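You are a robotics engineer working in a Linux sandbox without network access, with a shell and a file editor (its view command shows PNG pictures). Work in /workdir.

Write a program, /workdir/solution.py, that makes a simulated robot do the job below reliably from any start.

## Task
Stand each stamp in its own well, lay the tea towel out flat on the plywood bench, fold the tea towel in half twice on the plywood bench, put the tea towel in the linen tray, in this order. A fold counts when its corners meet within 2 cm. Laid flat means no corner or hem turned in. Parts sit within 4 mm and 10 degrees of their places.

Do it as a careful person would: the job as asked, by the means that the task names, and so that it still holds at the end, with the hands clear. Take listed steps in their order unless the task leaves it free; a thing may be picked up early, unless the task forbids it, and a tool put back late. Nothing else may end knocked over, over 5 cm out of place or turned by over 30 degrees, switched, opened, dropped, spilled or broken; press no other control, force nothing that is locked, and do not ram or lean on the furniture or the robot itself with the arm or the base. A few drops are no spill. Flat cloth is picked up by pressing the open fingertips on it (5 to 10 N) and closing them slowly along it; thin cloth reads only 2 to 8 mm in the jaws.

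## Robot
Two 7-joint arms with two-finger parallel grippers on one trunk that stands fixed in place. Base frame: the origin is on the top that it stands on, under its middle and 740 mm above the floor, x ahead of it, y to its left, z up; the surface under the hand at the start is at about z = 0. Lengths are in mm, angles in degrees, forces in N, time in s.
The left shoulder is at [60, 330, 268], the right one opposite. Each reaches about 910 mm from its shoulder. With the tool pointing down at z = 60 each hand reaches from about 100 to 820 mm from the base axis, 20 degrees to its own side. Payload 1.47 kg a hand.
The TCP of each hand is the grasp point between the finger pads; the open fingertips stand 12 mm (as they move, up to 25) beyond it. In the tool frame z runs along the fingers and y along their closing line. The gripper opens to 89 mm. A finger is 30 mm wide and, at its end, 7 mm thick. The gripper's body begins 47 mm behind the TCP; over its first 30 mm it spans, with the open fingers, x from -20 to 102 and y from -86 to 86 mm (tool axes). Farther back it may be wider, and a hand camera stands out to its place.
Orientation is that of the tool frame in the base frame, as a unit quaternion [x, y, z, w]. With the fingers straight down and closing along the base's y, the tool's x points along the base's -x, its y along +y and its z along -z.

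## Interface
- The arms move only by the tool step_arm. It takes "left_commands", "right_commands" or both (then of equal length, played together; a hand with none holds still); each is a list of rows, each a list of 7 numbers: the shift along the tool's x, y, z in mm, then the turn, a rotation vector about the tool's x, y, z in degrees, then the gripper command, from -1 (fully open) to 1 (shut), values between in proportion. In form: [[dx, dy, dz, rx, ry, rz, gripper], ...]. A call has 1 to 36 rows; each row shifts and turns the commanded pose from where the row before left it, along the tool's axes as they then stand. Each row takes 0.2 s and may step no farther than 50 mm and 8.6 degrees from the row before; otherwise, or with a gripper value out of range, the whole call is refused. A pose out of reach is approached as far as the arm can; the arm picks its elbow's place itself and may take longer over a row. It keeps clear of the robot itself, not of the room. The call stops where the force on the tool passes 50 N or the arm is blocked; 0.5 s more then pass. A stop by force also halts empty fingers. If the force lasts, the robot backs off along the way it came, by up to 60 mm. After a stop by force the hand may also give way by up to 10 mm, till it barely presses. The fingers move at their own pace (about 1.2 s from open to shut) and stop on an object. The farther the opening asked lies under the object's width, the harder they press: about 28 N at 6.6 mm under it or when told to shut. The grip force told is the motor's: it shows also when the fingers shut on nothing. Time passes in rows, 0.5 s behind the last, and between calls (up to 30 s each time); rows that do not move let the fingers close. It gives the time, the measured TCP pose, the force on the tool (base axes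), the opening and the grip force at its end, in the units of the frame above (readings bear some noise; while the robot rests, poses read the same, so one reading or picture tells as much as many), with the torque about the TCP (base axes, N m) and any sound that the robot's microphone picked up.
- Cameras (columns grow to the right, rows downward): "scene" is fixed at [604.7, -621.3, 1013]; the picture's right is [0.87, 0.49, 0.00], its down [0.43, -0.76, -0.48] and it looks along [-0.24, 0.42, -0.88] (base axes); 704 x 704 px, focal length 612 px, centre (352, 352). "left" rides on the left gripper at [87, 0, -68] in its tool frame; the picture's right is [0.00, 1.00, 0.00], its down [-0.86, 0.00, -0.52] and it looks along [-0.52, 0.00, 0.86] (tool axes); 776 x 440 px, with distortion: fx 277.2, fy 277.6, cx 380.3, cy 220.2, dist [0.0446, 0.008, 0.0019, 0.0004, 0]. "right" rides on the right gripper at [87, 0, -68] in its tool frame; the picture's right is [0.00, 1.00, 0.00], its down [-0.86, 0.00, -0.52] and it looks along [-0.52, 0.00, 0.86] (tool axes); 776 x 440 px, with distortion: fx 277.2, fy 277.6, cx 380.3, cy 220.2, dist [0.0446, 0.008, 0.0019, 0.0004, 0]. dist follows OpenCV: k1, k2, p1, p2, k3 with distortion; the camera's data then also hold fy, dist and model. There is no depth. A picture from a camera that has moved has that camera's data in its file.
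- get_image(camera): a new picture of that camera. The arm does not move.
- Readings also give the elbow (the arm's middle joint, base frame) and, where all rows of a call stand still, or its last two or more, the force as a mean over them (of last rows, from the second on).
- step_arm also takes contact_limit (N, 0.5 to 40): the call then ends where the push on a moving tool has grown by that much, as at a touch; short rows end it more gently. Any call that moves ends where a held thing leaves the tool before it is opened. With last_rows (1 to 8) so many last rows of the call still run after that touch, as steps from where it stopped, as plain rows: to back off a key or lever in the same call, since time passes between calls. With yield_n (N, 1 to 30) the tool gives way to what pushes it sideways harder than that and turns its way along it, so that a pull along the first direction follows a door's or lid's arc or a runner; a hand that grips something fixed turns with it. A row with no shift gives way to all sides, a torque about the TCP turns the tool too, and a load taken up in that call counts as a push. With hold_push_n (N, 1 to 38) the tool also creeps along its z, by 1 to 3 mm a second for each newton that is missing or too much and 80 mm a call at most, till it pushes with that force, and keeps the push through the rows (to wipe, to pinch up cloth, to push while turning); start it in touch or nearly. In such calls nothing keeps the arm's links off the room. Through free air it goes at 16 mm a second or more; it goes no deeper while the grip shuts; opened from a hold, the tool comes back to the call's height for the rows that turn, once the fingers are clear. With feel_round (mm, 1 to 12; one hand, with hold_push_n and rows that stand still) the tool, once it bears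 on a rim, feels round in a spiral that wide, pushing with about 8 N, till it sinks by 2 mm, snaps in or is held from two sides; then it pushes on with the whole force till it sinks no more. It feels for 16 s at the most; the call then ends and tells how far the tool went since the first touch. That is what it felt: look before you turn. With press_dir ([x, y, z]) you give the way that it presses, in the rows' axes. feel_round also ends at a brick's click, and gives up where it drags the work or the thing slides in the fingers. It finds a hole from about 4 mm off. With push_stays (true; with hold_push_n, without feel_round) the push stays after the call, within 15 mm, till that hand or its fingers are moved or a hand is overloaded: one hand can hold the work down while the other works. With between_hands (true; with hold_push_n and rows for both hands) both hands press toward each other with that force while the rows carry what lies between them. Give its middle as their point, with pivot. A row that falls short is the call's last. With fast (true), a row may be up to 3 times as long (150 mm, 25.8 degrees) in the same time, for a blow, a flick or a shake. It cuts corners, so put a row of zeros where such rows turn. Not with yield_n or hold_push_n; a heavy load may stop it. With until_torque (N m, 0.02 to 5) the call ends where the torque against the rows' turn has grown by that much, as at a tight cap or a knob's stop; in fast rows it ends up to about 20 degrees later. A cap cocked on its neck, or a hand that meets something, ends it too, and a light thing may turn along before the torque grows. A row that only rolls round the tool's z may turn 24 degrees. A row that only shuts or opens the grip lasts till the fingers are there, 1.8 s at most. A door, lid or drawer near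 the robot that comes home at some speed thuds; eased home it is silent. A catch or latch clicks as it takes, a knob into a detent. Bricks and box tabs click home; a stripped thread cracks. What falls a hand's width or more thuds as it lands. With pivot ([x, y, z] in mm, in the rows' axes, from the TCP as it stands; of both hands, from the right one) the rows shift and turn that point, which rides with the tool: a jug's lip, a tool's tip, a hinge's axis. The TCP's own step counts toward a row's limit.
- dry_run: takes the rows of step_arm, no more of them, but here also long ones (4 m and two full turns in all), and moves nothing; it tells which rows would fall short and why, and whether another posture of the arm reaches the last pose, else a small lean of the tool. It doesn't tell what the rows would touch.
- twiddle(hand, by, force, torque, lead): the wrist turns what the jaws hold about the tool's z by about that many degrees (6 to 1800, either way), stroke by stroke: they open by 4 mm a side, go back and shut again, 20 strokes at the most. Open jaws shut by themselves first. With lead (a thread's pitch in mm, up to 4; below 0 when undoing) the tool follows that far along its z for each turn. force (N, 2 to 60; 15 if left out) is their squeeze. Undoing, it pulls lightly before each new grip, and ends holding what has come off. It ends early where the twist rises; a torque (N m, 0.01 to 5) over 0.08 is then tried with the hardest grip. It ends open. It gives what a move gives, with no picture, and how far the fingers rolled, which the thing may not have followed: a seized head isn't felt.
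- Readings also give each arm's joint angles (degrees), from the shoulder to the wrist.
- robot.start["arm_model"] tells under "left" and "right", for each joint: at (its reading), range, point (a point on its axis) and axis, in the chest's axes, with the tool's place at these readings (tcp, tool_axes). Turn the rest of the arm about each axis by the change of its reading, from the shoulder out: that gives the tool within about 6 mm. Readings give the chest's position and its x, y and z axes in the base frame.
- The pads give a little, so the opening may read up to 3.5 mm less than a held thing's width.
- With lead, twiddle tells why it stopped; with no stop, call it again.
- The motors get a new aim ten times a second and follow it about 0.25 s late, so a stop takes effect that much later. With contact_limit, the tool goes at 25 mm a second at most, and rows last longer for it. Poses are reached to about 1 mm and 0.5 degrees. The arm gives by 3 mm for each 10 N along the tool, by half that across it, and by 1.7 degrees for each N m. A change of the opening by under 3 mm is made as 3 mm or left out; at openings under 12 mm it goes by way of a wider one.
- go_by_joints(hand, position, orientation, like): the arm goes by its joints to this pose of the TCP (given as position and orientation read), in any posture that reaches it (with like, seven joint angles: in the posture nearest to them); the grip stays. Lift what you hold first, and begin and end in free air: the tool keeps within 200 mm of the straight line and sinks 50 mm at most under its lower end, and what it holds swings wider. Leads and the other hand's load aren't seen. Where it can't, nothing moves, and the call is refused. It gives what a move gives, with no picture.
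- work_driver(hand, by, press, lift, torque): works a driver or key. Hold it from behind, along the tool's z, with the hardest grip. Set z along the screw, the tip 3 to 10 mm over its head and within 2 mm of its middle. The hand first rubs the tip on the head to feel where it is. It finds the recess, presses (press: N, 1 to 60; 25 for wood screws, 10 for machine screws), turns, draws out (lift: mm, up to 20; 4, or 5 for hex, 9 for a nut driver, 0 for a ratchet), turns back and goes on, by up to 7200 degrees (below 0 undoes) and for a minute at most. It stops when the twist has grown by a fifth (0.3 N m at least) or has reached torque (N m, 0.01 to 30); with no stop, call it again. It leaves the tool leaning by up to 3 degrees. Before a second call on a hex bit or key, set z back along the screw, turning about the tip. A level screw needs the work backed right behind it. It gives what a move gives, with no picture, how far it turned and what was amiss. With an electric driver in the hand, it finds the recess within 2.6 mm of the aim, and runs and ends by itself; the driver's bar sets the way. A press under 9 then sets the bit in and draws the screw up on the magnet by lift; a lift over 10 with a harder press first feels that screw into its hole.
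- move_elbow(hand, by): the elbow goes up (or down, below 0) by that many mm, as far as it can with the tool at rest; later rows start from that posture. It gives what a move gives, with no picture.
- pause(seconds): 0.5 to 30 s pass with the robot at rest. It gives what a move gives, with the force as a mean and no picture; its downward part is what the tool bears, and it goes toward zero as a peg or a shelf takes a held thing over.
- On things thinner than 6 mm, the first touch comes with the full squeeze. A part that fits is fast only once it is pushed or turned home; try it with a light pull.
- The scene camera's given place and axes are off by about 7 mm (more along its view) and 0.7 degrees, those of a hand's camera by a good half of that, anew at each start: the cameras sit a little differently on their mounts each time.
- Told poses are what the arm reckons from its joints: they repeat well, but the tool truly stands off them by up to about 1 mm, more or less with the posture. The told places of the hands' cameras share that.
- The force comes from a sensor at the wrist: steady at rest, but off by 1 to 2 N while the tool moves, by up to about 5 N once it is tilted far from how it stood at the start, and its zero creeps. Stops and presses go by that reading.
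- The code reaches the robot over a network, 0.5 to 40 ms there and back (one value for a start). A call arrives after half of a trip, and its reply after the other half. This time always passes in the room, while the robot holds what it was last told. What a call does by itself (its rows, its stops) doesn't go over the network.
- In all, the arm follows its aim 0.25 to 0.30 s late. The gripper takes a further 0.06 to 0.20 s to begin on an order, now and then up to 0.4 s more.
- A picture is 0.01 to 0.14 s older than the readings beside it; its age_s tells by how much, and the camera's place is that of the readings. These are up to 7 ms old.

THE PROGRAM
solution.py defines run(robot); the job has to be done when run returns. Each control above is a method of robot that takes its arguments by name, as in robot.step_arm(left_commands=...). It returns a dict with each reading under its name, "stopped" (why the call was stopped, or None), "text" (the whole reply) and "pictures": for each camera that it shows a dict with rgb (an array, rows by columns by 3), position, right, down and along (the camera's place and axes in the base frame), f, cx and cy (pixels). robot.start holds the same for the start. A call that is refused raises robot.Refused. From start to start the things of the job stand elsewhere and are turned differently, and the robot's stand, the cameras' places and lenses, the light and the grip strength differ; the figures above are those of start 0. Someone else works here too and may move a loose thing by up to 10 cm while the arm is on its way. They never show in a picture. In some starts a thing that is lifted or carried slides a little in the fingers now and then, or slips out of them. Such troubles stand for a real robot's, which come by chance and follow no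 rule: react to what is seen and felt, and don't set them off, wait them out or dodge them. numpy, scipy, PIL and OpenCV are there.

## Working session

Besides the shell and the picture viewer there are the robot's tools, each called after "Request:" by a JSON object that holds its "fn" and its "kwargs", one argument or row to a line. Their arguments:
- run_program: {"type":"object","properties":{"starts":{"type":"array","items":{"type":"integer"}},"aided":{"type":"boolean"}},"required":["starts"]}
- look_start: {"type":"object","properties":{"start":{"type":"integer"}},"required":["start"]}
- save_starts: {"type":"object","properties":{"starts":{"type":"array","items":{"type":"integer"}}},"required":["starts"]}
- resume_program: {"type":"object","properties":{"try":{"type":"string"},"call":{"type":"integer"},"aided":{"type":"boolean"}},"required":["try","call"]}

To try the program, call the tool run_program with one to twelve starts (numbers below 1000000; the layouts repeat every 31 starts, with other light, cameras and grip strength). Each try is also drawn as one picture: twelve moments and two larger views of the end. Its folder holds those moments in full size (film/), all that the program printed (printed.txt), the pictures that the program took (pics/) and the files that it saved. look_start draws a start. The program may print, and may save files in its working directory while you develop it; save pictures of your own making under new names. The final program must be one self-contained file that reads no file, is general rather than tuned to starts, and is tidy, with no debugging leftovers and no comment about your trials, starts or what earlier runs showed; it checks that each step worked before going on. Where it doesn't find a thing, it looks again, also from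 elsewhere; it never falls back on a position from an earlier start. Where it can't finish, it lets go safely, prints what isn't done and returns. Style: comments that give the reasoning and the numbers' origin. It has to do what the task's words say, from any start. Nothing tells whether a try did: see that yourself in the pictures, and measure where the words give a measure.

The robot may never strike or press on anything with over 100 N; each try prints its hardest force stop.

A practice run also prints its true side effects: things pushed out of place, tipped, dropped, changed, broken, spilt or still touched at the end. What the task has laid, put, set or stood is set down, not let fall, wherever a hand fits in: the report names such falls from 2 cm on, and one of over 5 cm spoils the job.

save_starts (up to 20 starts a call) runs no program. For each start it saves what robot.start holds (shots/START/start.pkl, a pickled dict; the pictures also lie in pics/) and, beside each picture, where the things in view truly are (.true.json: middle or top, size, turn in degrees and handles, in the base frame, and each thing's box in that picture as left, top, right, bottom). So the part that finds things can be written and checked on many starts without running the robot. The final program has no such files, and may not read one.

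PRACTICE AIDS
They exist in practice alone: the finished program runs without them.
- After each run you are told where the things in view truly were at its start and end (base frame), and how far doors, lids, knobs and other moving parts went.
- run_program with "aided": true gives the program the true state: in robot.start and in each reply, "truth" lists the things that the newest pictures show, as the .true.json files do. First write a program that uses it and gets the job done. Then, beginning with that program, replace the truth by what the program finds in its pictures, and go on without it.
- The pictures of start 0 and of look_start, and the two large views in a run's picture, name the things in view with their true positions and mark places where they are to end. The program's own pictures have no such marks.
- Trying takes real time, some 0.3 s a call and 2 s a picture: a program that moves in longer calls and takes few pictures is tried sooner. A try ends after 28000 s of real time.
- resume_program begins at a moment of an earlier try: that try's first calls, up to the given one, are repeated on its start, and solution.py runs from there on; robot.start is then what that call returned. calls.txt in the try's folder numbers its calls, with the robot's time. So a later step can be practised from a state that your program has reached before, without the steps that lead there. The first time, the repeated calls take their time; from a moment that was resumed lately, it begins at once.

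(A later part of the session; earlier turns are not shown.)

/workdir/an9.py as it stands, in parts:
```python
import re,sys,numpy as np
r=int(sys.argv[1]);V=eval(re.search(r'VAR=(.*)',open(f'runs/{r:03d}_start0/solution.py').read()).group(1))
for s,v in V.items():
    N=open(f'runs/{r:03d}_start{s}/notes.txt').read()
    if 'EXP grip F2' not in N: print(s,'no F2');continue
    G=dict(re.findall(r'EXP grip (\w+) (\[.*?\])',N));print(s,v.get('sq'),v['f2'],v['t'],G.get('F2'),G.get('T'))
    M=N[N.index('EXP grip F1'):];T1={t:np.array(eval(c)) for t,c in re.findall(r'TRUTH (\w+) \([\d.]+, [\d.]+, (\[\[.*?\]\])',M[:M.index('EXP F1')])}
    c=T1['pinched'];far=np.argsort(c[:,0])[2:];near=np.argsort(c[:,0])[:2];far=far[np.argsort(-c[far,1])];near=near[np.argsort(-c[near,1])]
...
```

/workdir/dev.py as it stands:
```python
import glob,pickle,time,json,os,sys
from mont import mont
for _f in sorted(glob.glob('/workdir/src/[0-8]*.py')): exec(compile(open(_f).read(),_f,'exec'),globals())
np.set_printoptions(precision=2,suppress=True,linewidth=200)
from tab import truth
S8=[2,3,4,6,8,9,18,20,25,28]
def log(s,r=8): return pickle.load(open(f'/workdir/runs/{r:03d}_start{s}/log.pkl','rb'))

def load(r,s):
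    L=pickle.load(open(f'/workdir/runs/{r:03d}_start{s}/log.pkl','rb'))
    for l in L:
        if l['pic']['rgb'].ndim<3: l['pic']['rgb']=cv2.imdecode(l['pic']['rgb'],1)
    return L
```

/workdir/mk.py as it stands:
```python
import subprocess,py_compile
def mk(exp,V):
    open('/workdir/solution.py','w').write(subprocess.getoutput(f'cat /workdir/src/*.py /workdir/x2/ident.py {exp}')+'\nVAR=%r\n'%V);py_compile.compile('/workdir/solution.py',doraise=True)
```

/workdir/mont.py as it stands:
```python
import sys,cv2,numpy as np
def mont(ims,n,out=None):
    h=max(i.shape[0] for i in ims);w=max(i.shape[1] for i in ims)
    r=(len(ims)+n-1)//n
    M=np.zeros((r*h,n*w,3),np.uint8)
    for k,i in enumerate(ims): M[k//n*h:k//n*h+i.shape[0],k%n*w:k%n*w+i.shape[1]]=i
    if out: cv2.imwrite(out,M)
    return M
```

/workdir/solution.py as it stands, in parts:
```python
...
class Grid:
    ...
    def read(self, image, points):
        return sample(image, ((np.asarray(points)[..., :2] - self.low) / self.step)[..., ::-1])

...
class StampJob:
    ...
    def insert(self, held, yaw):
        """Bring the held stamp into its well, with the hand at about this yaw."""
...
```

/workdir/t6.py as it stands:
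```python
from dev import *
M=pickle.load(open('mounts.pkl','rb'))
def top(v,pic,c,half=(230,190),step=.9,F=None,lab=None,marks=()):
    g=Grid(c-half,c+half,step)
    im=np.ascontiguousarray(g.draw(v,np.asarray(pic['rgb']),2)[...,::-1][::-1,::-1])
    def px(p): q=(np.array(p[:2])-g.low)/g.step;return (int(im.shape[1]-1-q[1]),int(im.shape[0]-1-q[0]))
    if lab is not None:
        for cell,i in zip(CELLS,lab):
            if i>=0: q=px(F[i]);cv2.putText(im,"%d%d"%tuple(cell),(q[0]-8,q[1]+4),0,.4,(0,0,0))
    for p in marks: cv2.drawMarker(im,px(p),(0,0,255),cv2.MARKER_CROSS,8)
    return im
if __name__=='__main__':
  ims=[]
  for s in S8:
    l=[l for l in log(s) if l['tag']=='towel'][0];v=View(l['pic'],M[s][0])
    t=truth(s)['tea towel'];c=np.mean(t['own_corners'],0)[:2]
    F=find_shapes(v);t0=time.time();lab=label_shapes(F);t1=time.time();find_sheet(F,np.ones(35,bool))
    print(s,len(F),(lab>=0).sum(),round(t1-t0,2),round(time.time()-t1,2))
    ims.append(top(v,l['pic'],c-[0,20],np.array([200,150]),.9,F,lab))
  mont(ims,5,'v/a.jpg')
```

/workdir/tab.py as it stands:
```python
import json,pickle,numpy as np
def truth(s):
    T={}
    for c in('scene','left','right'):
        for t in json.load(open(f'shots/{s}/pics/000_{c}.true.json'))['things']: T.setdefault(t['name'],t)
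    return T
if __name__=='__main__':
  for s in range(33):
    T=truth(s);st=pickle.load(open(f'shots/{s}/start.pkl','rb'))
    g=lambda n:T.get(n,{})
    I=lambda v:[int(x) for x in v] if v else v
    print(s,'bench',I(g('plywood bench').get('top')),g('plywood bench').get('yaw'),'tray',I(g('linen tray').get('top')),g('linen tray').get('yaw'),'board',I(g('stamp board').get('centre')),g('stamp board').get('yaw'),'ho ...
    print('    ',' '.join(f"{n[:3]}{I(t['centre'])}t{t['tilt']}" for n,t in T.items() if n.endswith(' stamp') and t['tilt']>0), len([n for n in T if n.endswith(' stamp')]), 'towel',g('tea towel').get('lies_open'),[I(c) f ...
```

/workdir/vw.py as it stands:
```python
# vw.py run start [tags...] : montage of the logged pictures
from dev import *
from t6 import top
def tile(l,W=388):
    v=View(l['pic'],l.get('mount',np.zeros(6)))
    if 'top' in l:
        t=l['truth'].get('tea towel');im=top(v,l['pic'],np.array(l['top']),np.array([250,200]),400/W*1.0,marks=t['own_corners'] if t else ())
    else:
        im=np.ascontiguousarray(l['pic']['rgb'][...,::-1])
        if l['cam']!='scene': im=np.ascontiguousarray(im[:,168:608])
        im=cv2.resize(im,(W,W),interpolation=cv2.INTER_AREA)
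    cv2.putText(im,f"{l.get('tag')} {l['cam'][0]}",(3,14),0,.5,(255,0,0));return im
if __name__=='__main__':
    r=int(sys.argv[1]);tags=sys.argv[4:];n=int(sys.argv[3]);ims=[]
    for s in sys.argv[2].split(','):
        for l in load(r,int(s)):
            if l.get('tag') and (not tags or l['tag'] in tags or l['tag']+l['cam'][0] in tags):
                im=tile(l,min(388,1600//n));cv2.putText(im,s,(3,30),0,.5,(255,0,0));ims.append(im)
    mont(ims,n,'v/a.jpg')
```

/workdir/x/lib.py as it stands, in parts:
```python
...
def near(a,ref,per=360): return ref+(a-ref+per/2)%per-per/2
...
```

```bash
cd /workdir && cat > an10.py <<'E'
import re,sys,numpy as np
r=int(sys.argv[1]);V=eval(re.search(r'VAR=(.*)',open(f'runs/{r:03d}_start0/solution.py').read()).group(1))
for s,v in V.items():
    N=open(f'runs/{r:03d}_start{s}/notes.txt').read()
    if 'EXP grip F2' not in N: print(s,'no F2');continue
    G=dict(re.findall(r'EXP grip (\w+) (\[.*?\])',N))
    M=N[N.index('EXP grip F1'):];T1={t:np.array(eval(c)) for t,c in re.findall(r'TRUTH (\w+) \([\d.]+, [\d.]+, (\[\[.*?\]\])',M[:M.index('EXP F1')])}
    c=T1['pinched'];far=np.argsort(c[:,0])[2:];near=np.argsort(c[:,0])[:2];far=far[np.argsort(-c[far,1])];near=near[np.argsort(-c[near,1])]
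    order=[near[1],far[1],far[0],near[0]]
    M=N[N.index('EXP F1'):];M=M[:M.index('EXP F2')];T={t:np.array(eval(c)) for t,c in re.findall(r'TRUTH (\w+) \([\d.]+, ([\d.]+, \[\[.*?\]\])',M) for c in [c[c.index('[['):]]}
    tz=re.search(r'TRUTH pinched \([\d.]+, ([\d.]+)',M).group(1)
    print(s,v['f2'][:3],G['F2'],'top',tz,'moved',*[str(p.tolist()).replace(' ','').ljust(13) for p in (T['pinched']-T1['F1'])[order]],'z',T['raised'][order,2])
E
python an10.py 21; python - <<'E'
import sys;sys.path.insert(0,'/workdir')
from dev import *
from vw import tile
ims=[]
for s in (0,1,5,18,22,26,30,31,32,36,49,57):
    L=[l for l in load(21,s) if l.get('tag')];i=[l['tag'] for l in L].index('raised')
    for l in L[i-1:i+1]: im=tile(l,266);cv2.putText(im,str(s),(3,30),0,.5,(255,0,0));ims.append(im)
mont(ims,6,'v/a.jpg')
E
```

```text
0 (68, 'move', 14) [4.9, 5.2] top 32.0 moved [3,30,0]      [5,29,0]      [-13,-22,0]   [-6,-30,0]    z [36 34  7 34]
1 (68, 'edge', 35) [9.6, 5.6] top 33.0 moved [-1,25,0]     [-3,22,0]     [0,-28,-2]    [-3,-29,-4]   z [23  1  1 34]
5 (68, 'move', 6) [4.1, 4.8] top 33.0 moved [-2,27,0]     [-1,26,0]     [12,-31,0]    [6,-31,-1]    z [32 30  1 35]
18 (68, 'edge', 35) [3.9, 6.0] top 33.0 moved [6,29,1]      [12,29,0]     [2,-33,0]     [0,-32,-1]    z [42 36 10 37]
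22 (68, 'edge', 35) [6.4, 4.1] top 33.0 moved [0,27,-2]     [3,24,0]      [9,-31,-1]    [0,-37,5]     z [38 13 15 48]
26 (68, 'move', 6) [5.3, 3.7] top 31.0 moved [3,28,0]      [2,29,0]      [15,-34,0]    [10,-34,0]    z [33 33 32 36]
30 (68, 'edge', 35) [4.3, 3.6] top 37.0 moved [6,25,-4]     [0,23,0]      [14,-32,0]    [7,-34,1]     z [34 31 31 41]
31 (68, 'move', 14) [4.4, 6.3] top 33.0 moved [6,31,-1]     [10,29,0]     [-3,-31,-3]   [0,-33,-7]    z [41 35 22 36]
32 (68, 'move', 6) [6.0, 8.1] top 32.0 moved [4,26,-1]     [-2,21,0]     [-3,-21,1]    [2,-36,2]     z [34 33  4 38]
36 (68, 'edge', 35) [3.9, 3.9] top 35.0 moved [7,30,-4]     [4,24,0]      [2,-32,-1]    [-1,-33,-1]   z [39  4 35 36]
49 (68, 'move', 14) [12.8, 4.0] top 29.0 moved [-5,23,-2]    [-3,22,0]     [7,-24,0]     [9,-30,0]     z [35 33  3 26]
57 (68, 'edge', 35) [4.8, 4.4] top 35.0 moved [12,27,-2]    [0,22,0]      [7,-37,-2]    [2,-35,-2]    z [35 33 38 43]
```

View /workdir/v/a.jpg

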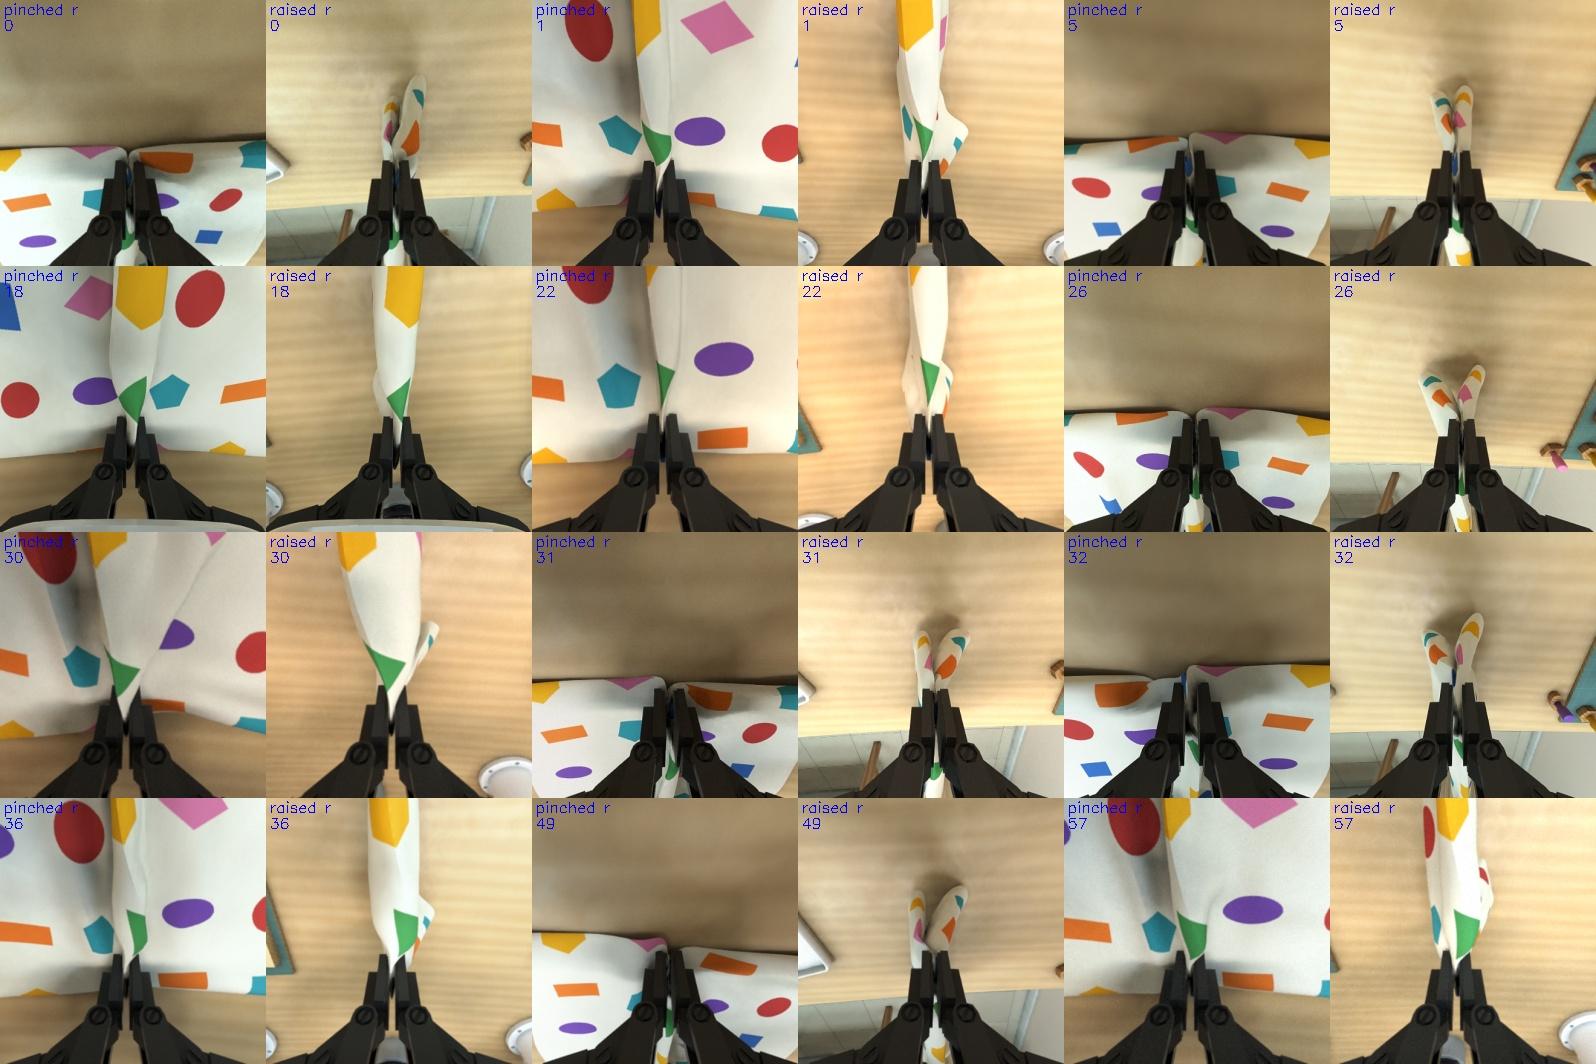

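```bash
cd /workdir && ls && wc -l src/*.py x2/*.py && cat x2/e6.py && cat m6.py
```

```text
__pycache__
an10.py
an3.py
an5.py
an6.py
an7.py
an8.py
an9.py
build.sh
bx.sh
cam.py
ctx.py
dev.py
f1.py
fake.py
fit.py
fits.pkl
m6.py
mk.py
mkr.py
mont.py
mounts.pkl
pics
ref.npy
rel.py
runs
shots
show.py
solution.py
src
start0
t1.py
t2.py
t3.py
t4.py
t5.py
t6.py
t7.py
t8.py
t9.py
tab.py
v
v2.py
vw.py
vw2.py
x
x2
     3 src/00_head.py
    36 src/05_debug.py
   101 src/10_geom.py
   166 src/20_view.py
   140 src/30_holder.py
   240 src/40_stamp.py
   181 src/50_arms.py
   389 src/60_stamps.py
   254 src/70_towel.py
   388 src/80_fold.py
    21 src/90_main.py
   120 x2/cloth.py
    10 x2/e1.py
    25 x2/e2.py
    65 x2/e3.py
    93 x2/e4.py
   105 x2/e5.py
   137 x2/e6.py
     3 x2/ident.py
    29 x2/r1.py
  2506 total
def e_take(self,points,outward,yaws,w,thick,tail=-4):
    self.press({h:tip_pose(h,at_height(points[h]-outward*(tail+w/2),0.0),yaws[h],w,np.degrees(thick/w)*outward,level=True) for h in points})
    self.arms.grip({hand:0.0 for hand in points},hold_push_n=7)
    note("EXP grip",X['name'],[self.arms.width(h) for h in points])
    self.check_hold(1.0)
def e_ridges(self,points,yaws,w=45,f=7):
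    self.press({h:tip_pose(h,at_height(points[h],0.0),yaws[h],w,level=True) for h in points})
    self.arms.grip({hand:0.0 for hand in points},hold_push_n=f)
    note("EXP grip",X['name'],[self.arms.width(h) for h in points])
    self.check_hold(1.0)
def both(A,tag,hands):
    for h in hands: picture(A,h);tw(tag,mount=A.mount[h])
def e_let_go(self,outward):
    w,sweep,z=X['rel'];hands=list(self.yaws)
    note("EXP laid",[self.arms.width(h) for h in hands],[np.int32(self.arms.tip(h)).tolist() for h in hands])
    both(self.arms,"laid",hands[:X.get('pics',1)])
    self.arms.step({h:[changed(self.arms.pose(h),opening=w*k/3) for k in (1,2,3,3,3)] for h in hands});paths={}
    for hand in hands:
        p=self.arms.pose(hand);aside=p+[*sweep*outward,z,0,0,0,0]
        paths[hand]=[p+[*sweep*outward*.2,z,0,0,0,0],aside,changed(aside,up=30)]
    self.arms.move(paths,10.0);both(self.arms,"open",hands[:X.get('pics',1)]);self.yaws={}
def check_hold(self,least):
    snap(self.arms,"pinched",list(self.yaws)[-1])
    if min(self.arms.width(h) for h in self.yaws)<least: raise Trouble("no hold")
Cloth.take_ridges=e_ridges;Cloth.let_go=e_let_go;Cloth.check_hold=check_hold
def setup(name,**k):
    global CORNER_INSET
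    X.update(dict(rel=(26,22,0),pics=1),name=name);X.update(k);CORNER_INSET=X.get('inset',17)
def e_lane(self):
    tray_side=(self.tray[0]+turned(rectangle(*TRAY_SIZE),self.tray[1]))[:,1].max()
    return np.array([min(self.front-30,610)-215,min(max(-25,tray_side+TOWEL[1]/2+40),self.board_side-TOWEL[1]/2-14)])
TowelJob.lane=e_lane
def corners4(seen): return (np.array([seen.box_corner(a,l) for l in (1,-1)]) for a in (1,-1))
def own(): return np.array(TRUTH['tea towel']['own_corners'])
def square(self,seen,pull,f):
    C,A=self.cloth,self.arms;far,near=corners4(seen)
    k=int(np.linalg.norm(far[0]-near[1])>np.linalg.norm(far[1]-near[0]));a,b=far[k],near[1-k];d=unit(a-b);ha,hb=[(LEFT,RIGHT),(RIGHT,LEFT)][k]
    pa,pb=a-55*d,b+65*d
    C.press({ha:tip_pose(ha,at_height(pa,1.0),-270,0),hb:tip_pose(hb,at_height(pb,1.0),-270,0)})
    n=int(pull/5);p0={h:A.pose(h) for h in (ha,hb)}
    for part in (range(1,n//2+1),range(n//2+1,n+1),[n]*20):
        A.step({ha:[p0[ha]+[*d*1.0*i,0,0,0,0,0] for i in part],hb:[p0[hb]-[*d*4.0*i,0,0,0,0,0] for i in part]},hold_push_n=f)
        note("EXP pull",A.force(ha)[:2]@d,A.force(hb)[:2]@d,A.force(ha)[2])
    picture(A,"scene");tw("pulled");note("EXP pulled",gaps())
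    A.move({h:[changed(A.pose(h),up=30)] for h in (ha,hb)},10.0);C.yaws={}
def fold_near(self,seen,w,bite,low,lean):
    C=self.cloth;far,near=corners4(seen)
    bar=bearing(near[0]-near[1]);inward=np.outer([-1,1],heading(bar))*CORNER_INSET
    e_take(C,dict(zip(SIDE,near+inward)),heading(bar+90),{LEFT:nearest(bar,-270),RIGHT:nearest(bar,-270)},w,1.8,X['tail'])
    starts=C.tips();span=np.linalg.norm(starts[0]-starts[1]);along=heading(bar-90)
    def aim():
        c=own();c=c[c[:,2]<28,:2];n=np.array([c[np.linalg.norm(c-p,axis=1).argmin()] for p in far])
        b=bearing(n[0]-n[1]);return pair_at(n.mean(0)-heading(b-90)*bite,b,span)
    def go(T,way):
        top=np.linalg.norm(T-starts,axis=1).mean()/2
        C.lead([(starts+(T-starts)*s,low+top*z,np.array([along*lean*max(0,2*s-1)]*2)) for s,z in way],18.0)
    go(aim(),((0.02,0.1),(0.2,0.45),(0.4,0.85),(0.5,0.94)));both(self.arms,"apex",[LEFT])
    go(aim(),((0.6,0.87),(0.8,0.5),(0.9,0.29)));both(self.arms,"near",[LEFT,RIGHT])
    T=aim();note("EXP aim",T.tolist());go(T,((0.98,0.1),(1,0)))
    C.let_go(along)
def fold_mid(self,seen,w,how,dz,lean):
    C,A=self.cloth,self.arms;far,near=corners4(seen)
    c=own()[:,:2];c=c[np.argsort(-c[:,1])];true=np.array([c[:2].mean(0),c[2:].mean(0)])
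    a,b=true.mean(0),near.mean(0);square_way=heading(bearing(true[0]-true[1])-90);along=unit(0.7*square_way+0.3*unit(a-b))
    depth=(a-b)@along;half=np.linalg.norm(true[0]-true[1])/2;d=bearing(along);b=a-along*depth
    note("EXP mid",far.tolist(),near.tolist(),true.tolist(),b-near.mean(0))
    inset=22+max(abs((c[0]-c[1]+c[2]-c[3])@along)/4,0)*0
    pts={LEFT:a-24*along,RIGHT:b+22*along};tilt=np.array([along,-along])*(6 if how=='edge' else 0)
    yaws={LEFT:nearest(d+180,-180),RIGHT:nearest(d,0) if how=='move' else nearest(d+180,-180)}
    C.press({h:tip_pose(h,at_height(pts[h],0.0),yaws[h],w,tilt[i],level=True) for i,h in enumerate(pts)})
    A.grip({h:0.0 for h in pts},hold_push_n=7);note("EXP grip",X['name'],[A.width(h) for h in pts]);C.check_hold(1.0)
    tips=C.tips();span=np.linalg.norm(tips[0]-tips[1]);hang=half-w/2;top=hang+45
    C.lead([(tips,20,tilt),(tips,hang*.7,tilt),(tips,top,tilt)],16.0);snap(A,"raised",RIGHT)
    side=(self.tray[0]+turned(rectangle(*TRAY_SIZE),self.tray[1]))[:,1].max()
    if how=='move':
        y=max(side+50,-190);x=np.clip(self.tray[0][0]-(y-self.tray[0][1])*np.tan(np.radians(self.tray[1]))*.8,340,self.front-170);end=np.array([x,y])
        yaw=np.clip(bearing(end-self.tray[0])-90,-18,18);n=heading(yaw+90);run=min(270,self.board_side-40-y)
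        C.lead([(pair_at(end+n*run,yaw,span),top),(pair_at(end+n*run,yaw,span),hang+dz+10)],20.0);snap(A,"hang","scene")
        k=(run-120)/150
        C.lead([(pair_at(end+n*back,yaw,span),z) for back,z in ((run-10,hang+dz),(120+80*k,hang+dz-4),(120,hang+dz-24))],14.0);snap(A,"trail",RIGHT)
        C.lead([(pair_at(end+n*back,yaw,span),z) for back,z in ((70,hang-50),(35,36),(15,16),(0,11))],14.0)
        C.let_go(-n)
    else:
        y=min(-30,self.board_side-130);mid=tips.mean(0);out=np.array([self.front+40,y])
        C.lead([(pair_at(mid+(out-mid)*s,d+(90-d)*s,span),top,turned(tilt,(90-d)*s)) for s in (0.25,0.5,0.75,1)],25.0)
        tilt=turned(tilt,90-d);snap(A,"hang","scene");way=hang+30
        C.lead([(pair_at([self.front-back,y],90,span),z,tilt+[-lean*l,0]) for back,z,l in ((-40,hang-dz,0),(20,hang-dz-10,.5),(70,hang-dz-25,1))],14.0);snap(A,"trail","scene")
        C.lead([(pair_at([self.front-back,y],90,span),z,tilt+[-lean,0]) for back,z in ((way-40,30),(way-10,16),(way+10,11))],14.0)
        C.let_go(heading(180))
def drag_in(self,seen,w,high):
    C,A=self.cloth,self.arms
    middle,yaw,size=seen.box;e=X['f2'][1]=='edge';o=heading(yaw-90-90*e);depth=size[1-e]
    edge=middle+o*(seen.reach(middle+o*(depth/2-20),o,20)+depth/2-20);hold=nearest(bearing(o)-90,-220)
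    e_take(C,{RIGHT:edge},o,{RIGHT:hold},w,5.4,-5)
    o1=heading(self.tray[1]-90);arm=100;p0=A.tip(RIGHT)[:2]-arm*o;p1=self.tray[0]+o1*(64-arm);L=np.linalg.norm(p1-p0)
    t=np.linspace(0,1,25)[:,None];m0,m1=o*L*.8,o1*L*1.3
    P=(2*t**3-3*t**2+1)*p0+(t**3-2*t**2+t)*m0+(3*t**2-2*t**3)*p1+(t**3-t**2)*m1
    D=unit((6*t**2-6*t)*(p0-p1)+(3*t**2-4*t+1)*m0+(3*t**2-2*t)*m1);G=P+arm*D
    s=(G-self.tray[0])@o1
    z=np.interp(s,[-215,-150,-75,20,64],[14,high,high,26,14]);z[0]=14
    turn=np.unwrap(np.radians([bearing(o)]+[bearing(d) for d in D]));turn=np.degrees(turn[1:]-turn[0])
    path=[tip_pose(RIGHT,at_height(g,k),hold+d,0) for g,k,d in zip(G,z,turn)]
    i=int(np.argmax(s>-50));A.go({RIGHT:path[:i]},16.0);snap(A,"hang","scene");A.go({RIGHT:path[i:]},16.0)
    C.let_go(np.zeros(2))
def e_run(self):
    self.find_tray();point=np.array([400.0,-80.0])
    for n in range(7):
        try:
            seen=self.look(point,"S");lane,t=self.lane(),TRUTH.get("tea towel");sh=find_sheet(seen.shapes,np.ones(35,bool))
            note("EXP seen",round(seen.flatness(),1),t and (t["lies_open"],gaps()),sh and (sh.face,round(sh.yaw)),lane,self.front)
            if seen.flatness()<14 or t['lies_open']>.985: break
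            setup('clean',inset=25);end,(pair,cell)=self.clean_end(seen),self.open_column(seen)
            if end:
                points,yaws=share_out(end[0],lane-[TOWEL[0]/2,0]);e_take(self.cloth,points,end[1],yaws,38,1.8)
                self.turn_over(TOWEL[0]-20)
            elif pair:
                note("EXP dirty",cell);setup('dirty',rel=(30,0,0))
                self.cloth.take_ridges(*share_out(pair,lane-[150,0]))
                self.turn_over(TOWEL[0]/2+abs(SPOTS[cell,0])-10,280)
            else:
                note("EXP tug");setup('tug',rel=(30,0,0));self.tug(seen);point=seen.box[0];continue
            point=lane
        except Trouble as trouble:
            note("EXP trouble",str(trouble)[:80]);self.cloth.give_up_hold(self.lane()-[120,0])
    if TRUTH['tea towel']['lies_open']<.97: return
    try:
        if X['sq']:
            say("EXP flat",gaps());square(self,seen,*X['sq']);seen=self.look(self.lane(),"Q");say("EXP squared",gaps())
        w,tail,bite,low,lean,rel=X['f1'];setup('F1',inset=20,rel=rel,pics=2,tail=tail);fold_near(self,seen,w,bite,low,lean)
        seen=self.look(self.lane(),"F1",self.lane()[0]+110,420);say("EXP F1",np.int32(seen.box[2]),gaps()[:2])
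        setup('F2',rel=X['f2'][4]);fold_mid(self,seen,*X['f2'][:4]);p=self.cloth.tips().mean(0)+([0,70] if X['f2'][1]=='move' else [70,0])
        seen=self.look(p,"F2",p[0],380);say("EXP F2",np.int32(seen.box[2]),gaps())
        setup('T',rel=(30,0,0));drag_in(self,seen,*X['t'])
        self.cloth.park([RIGHT]);self.look_down(RIGHT,self.tray[0],-90);tw("T",top=self.tray[0]);say("EXP T",gaps())
    except Trouble as trouble:
        say("EXP trouble",str(trouble)[:80]);snap(self.arms,"trouble","scene");self.cloth.give_up_hold(self.lane())
TowelJob.run=e_run
from mk import mk
L=[0,1,5,18,22,26,30,31,32,36,49,57];V={}
for i,s in enumerate(L):
    V[s]=dict(sq=[None,(30,10),(60,14),(60,25)][i%4] if i<8 else None,
      f1=[(38,-4,17,11,0,(24,0,0)),(38,-4,17,11,0,(24,18,0)),(30,-8,15,8,0,(28,20,0))][i%3],
      f2=[(68,'move',14,0,(30,0,0)),(68,'edge',35,0,(30,0,0)),(68,'move',6,0,(30,25,0)),(68,'edge',35,25,(30,25,0))][(i+i//4)%4],t=([60,68][i%2],[44,56][i//6]))
mk('x2/e6.py',V);print(L)
```

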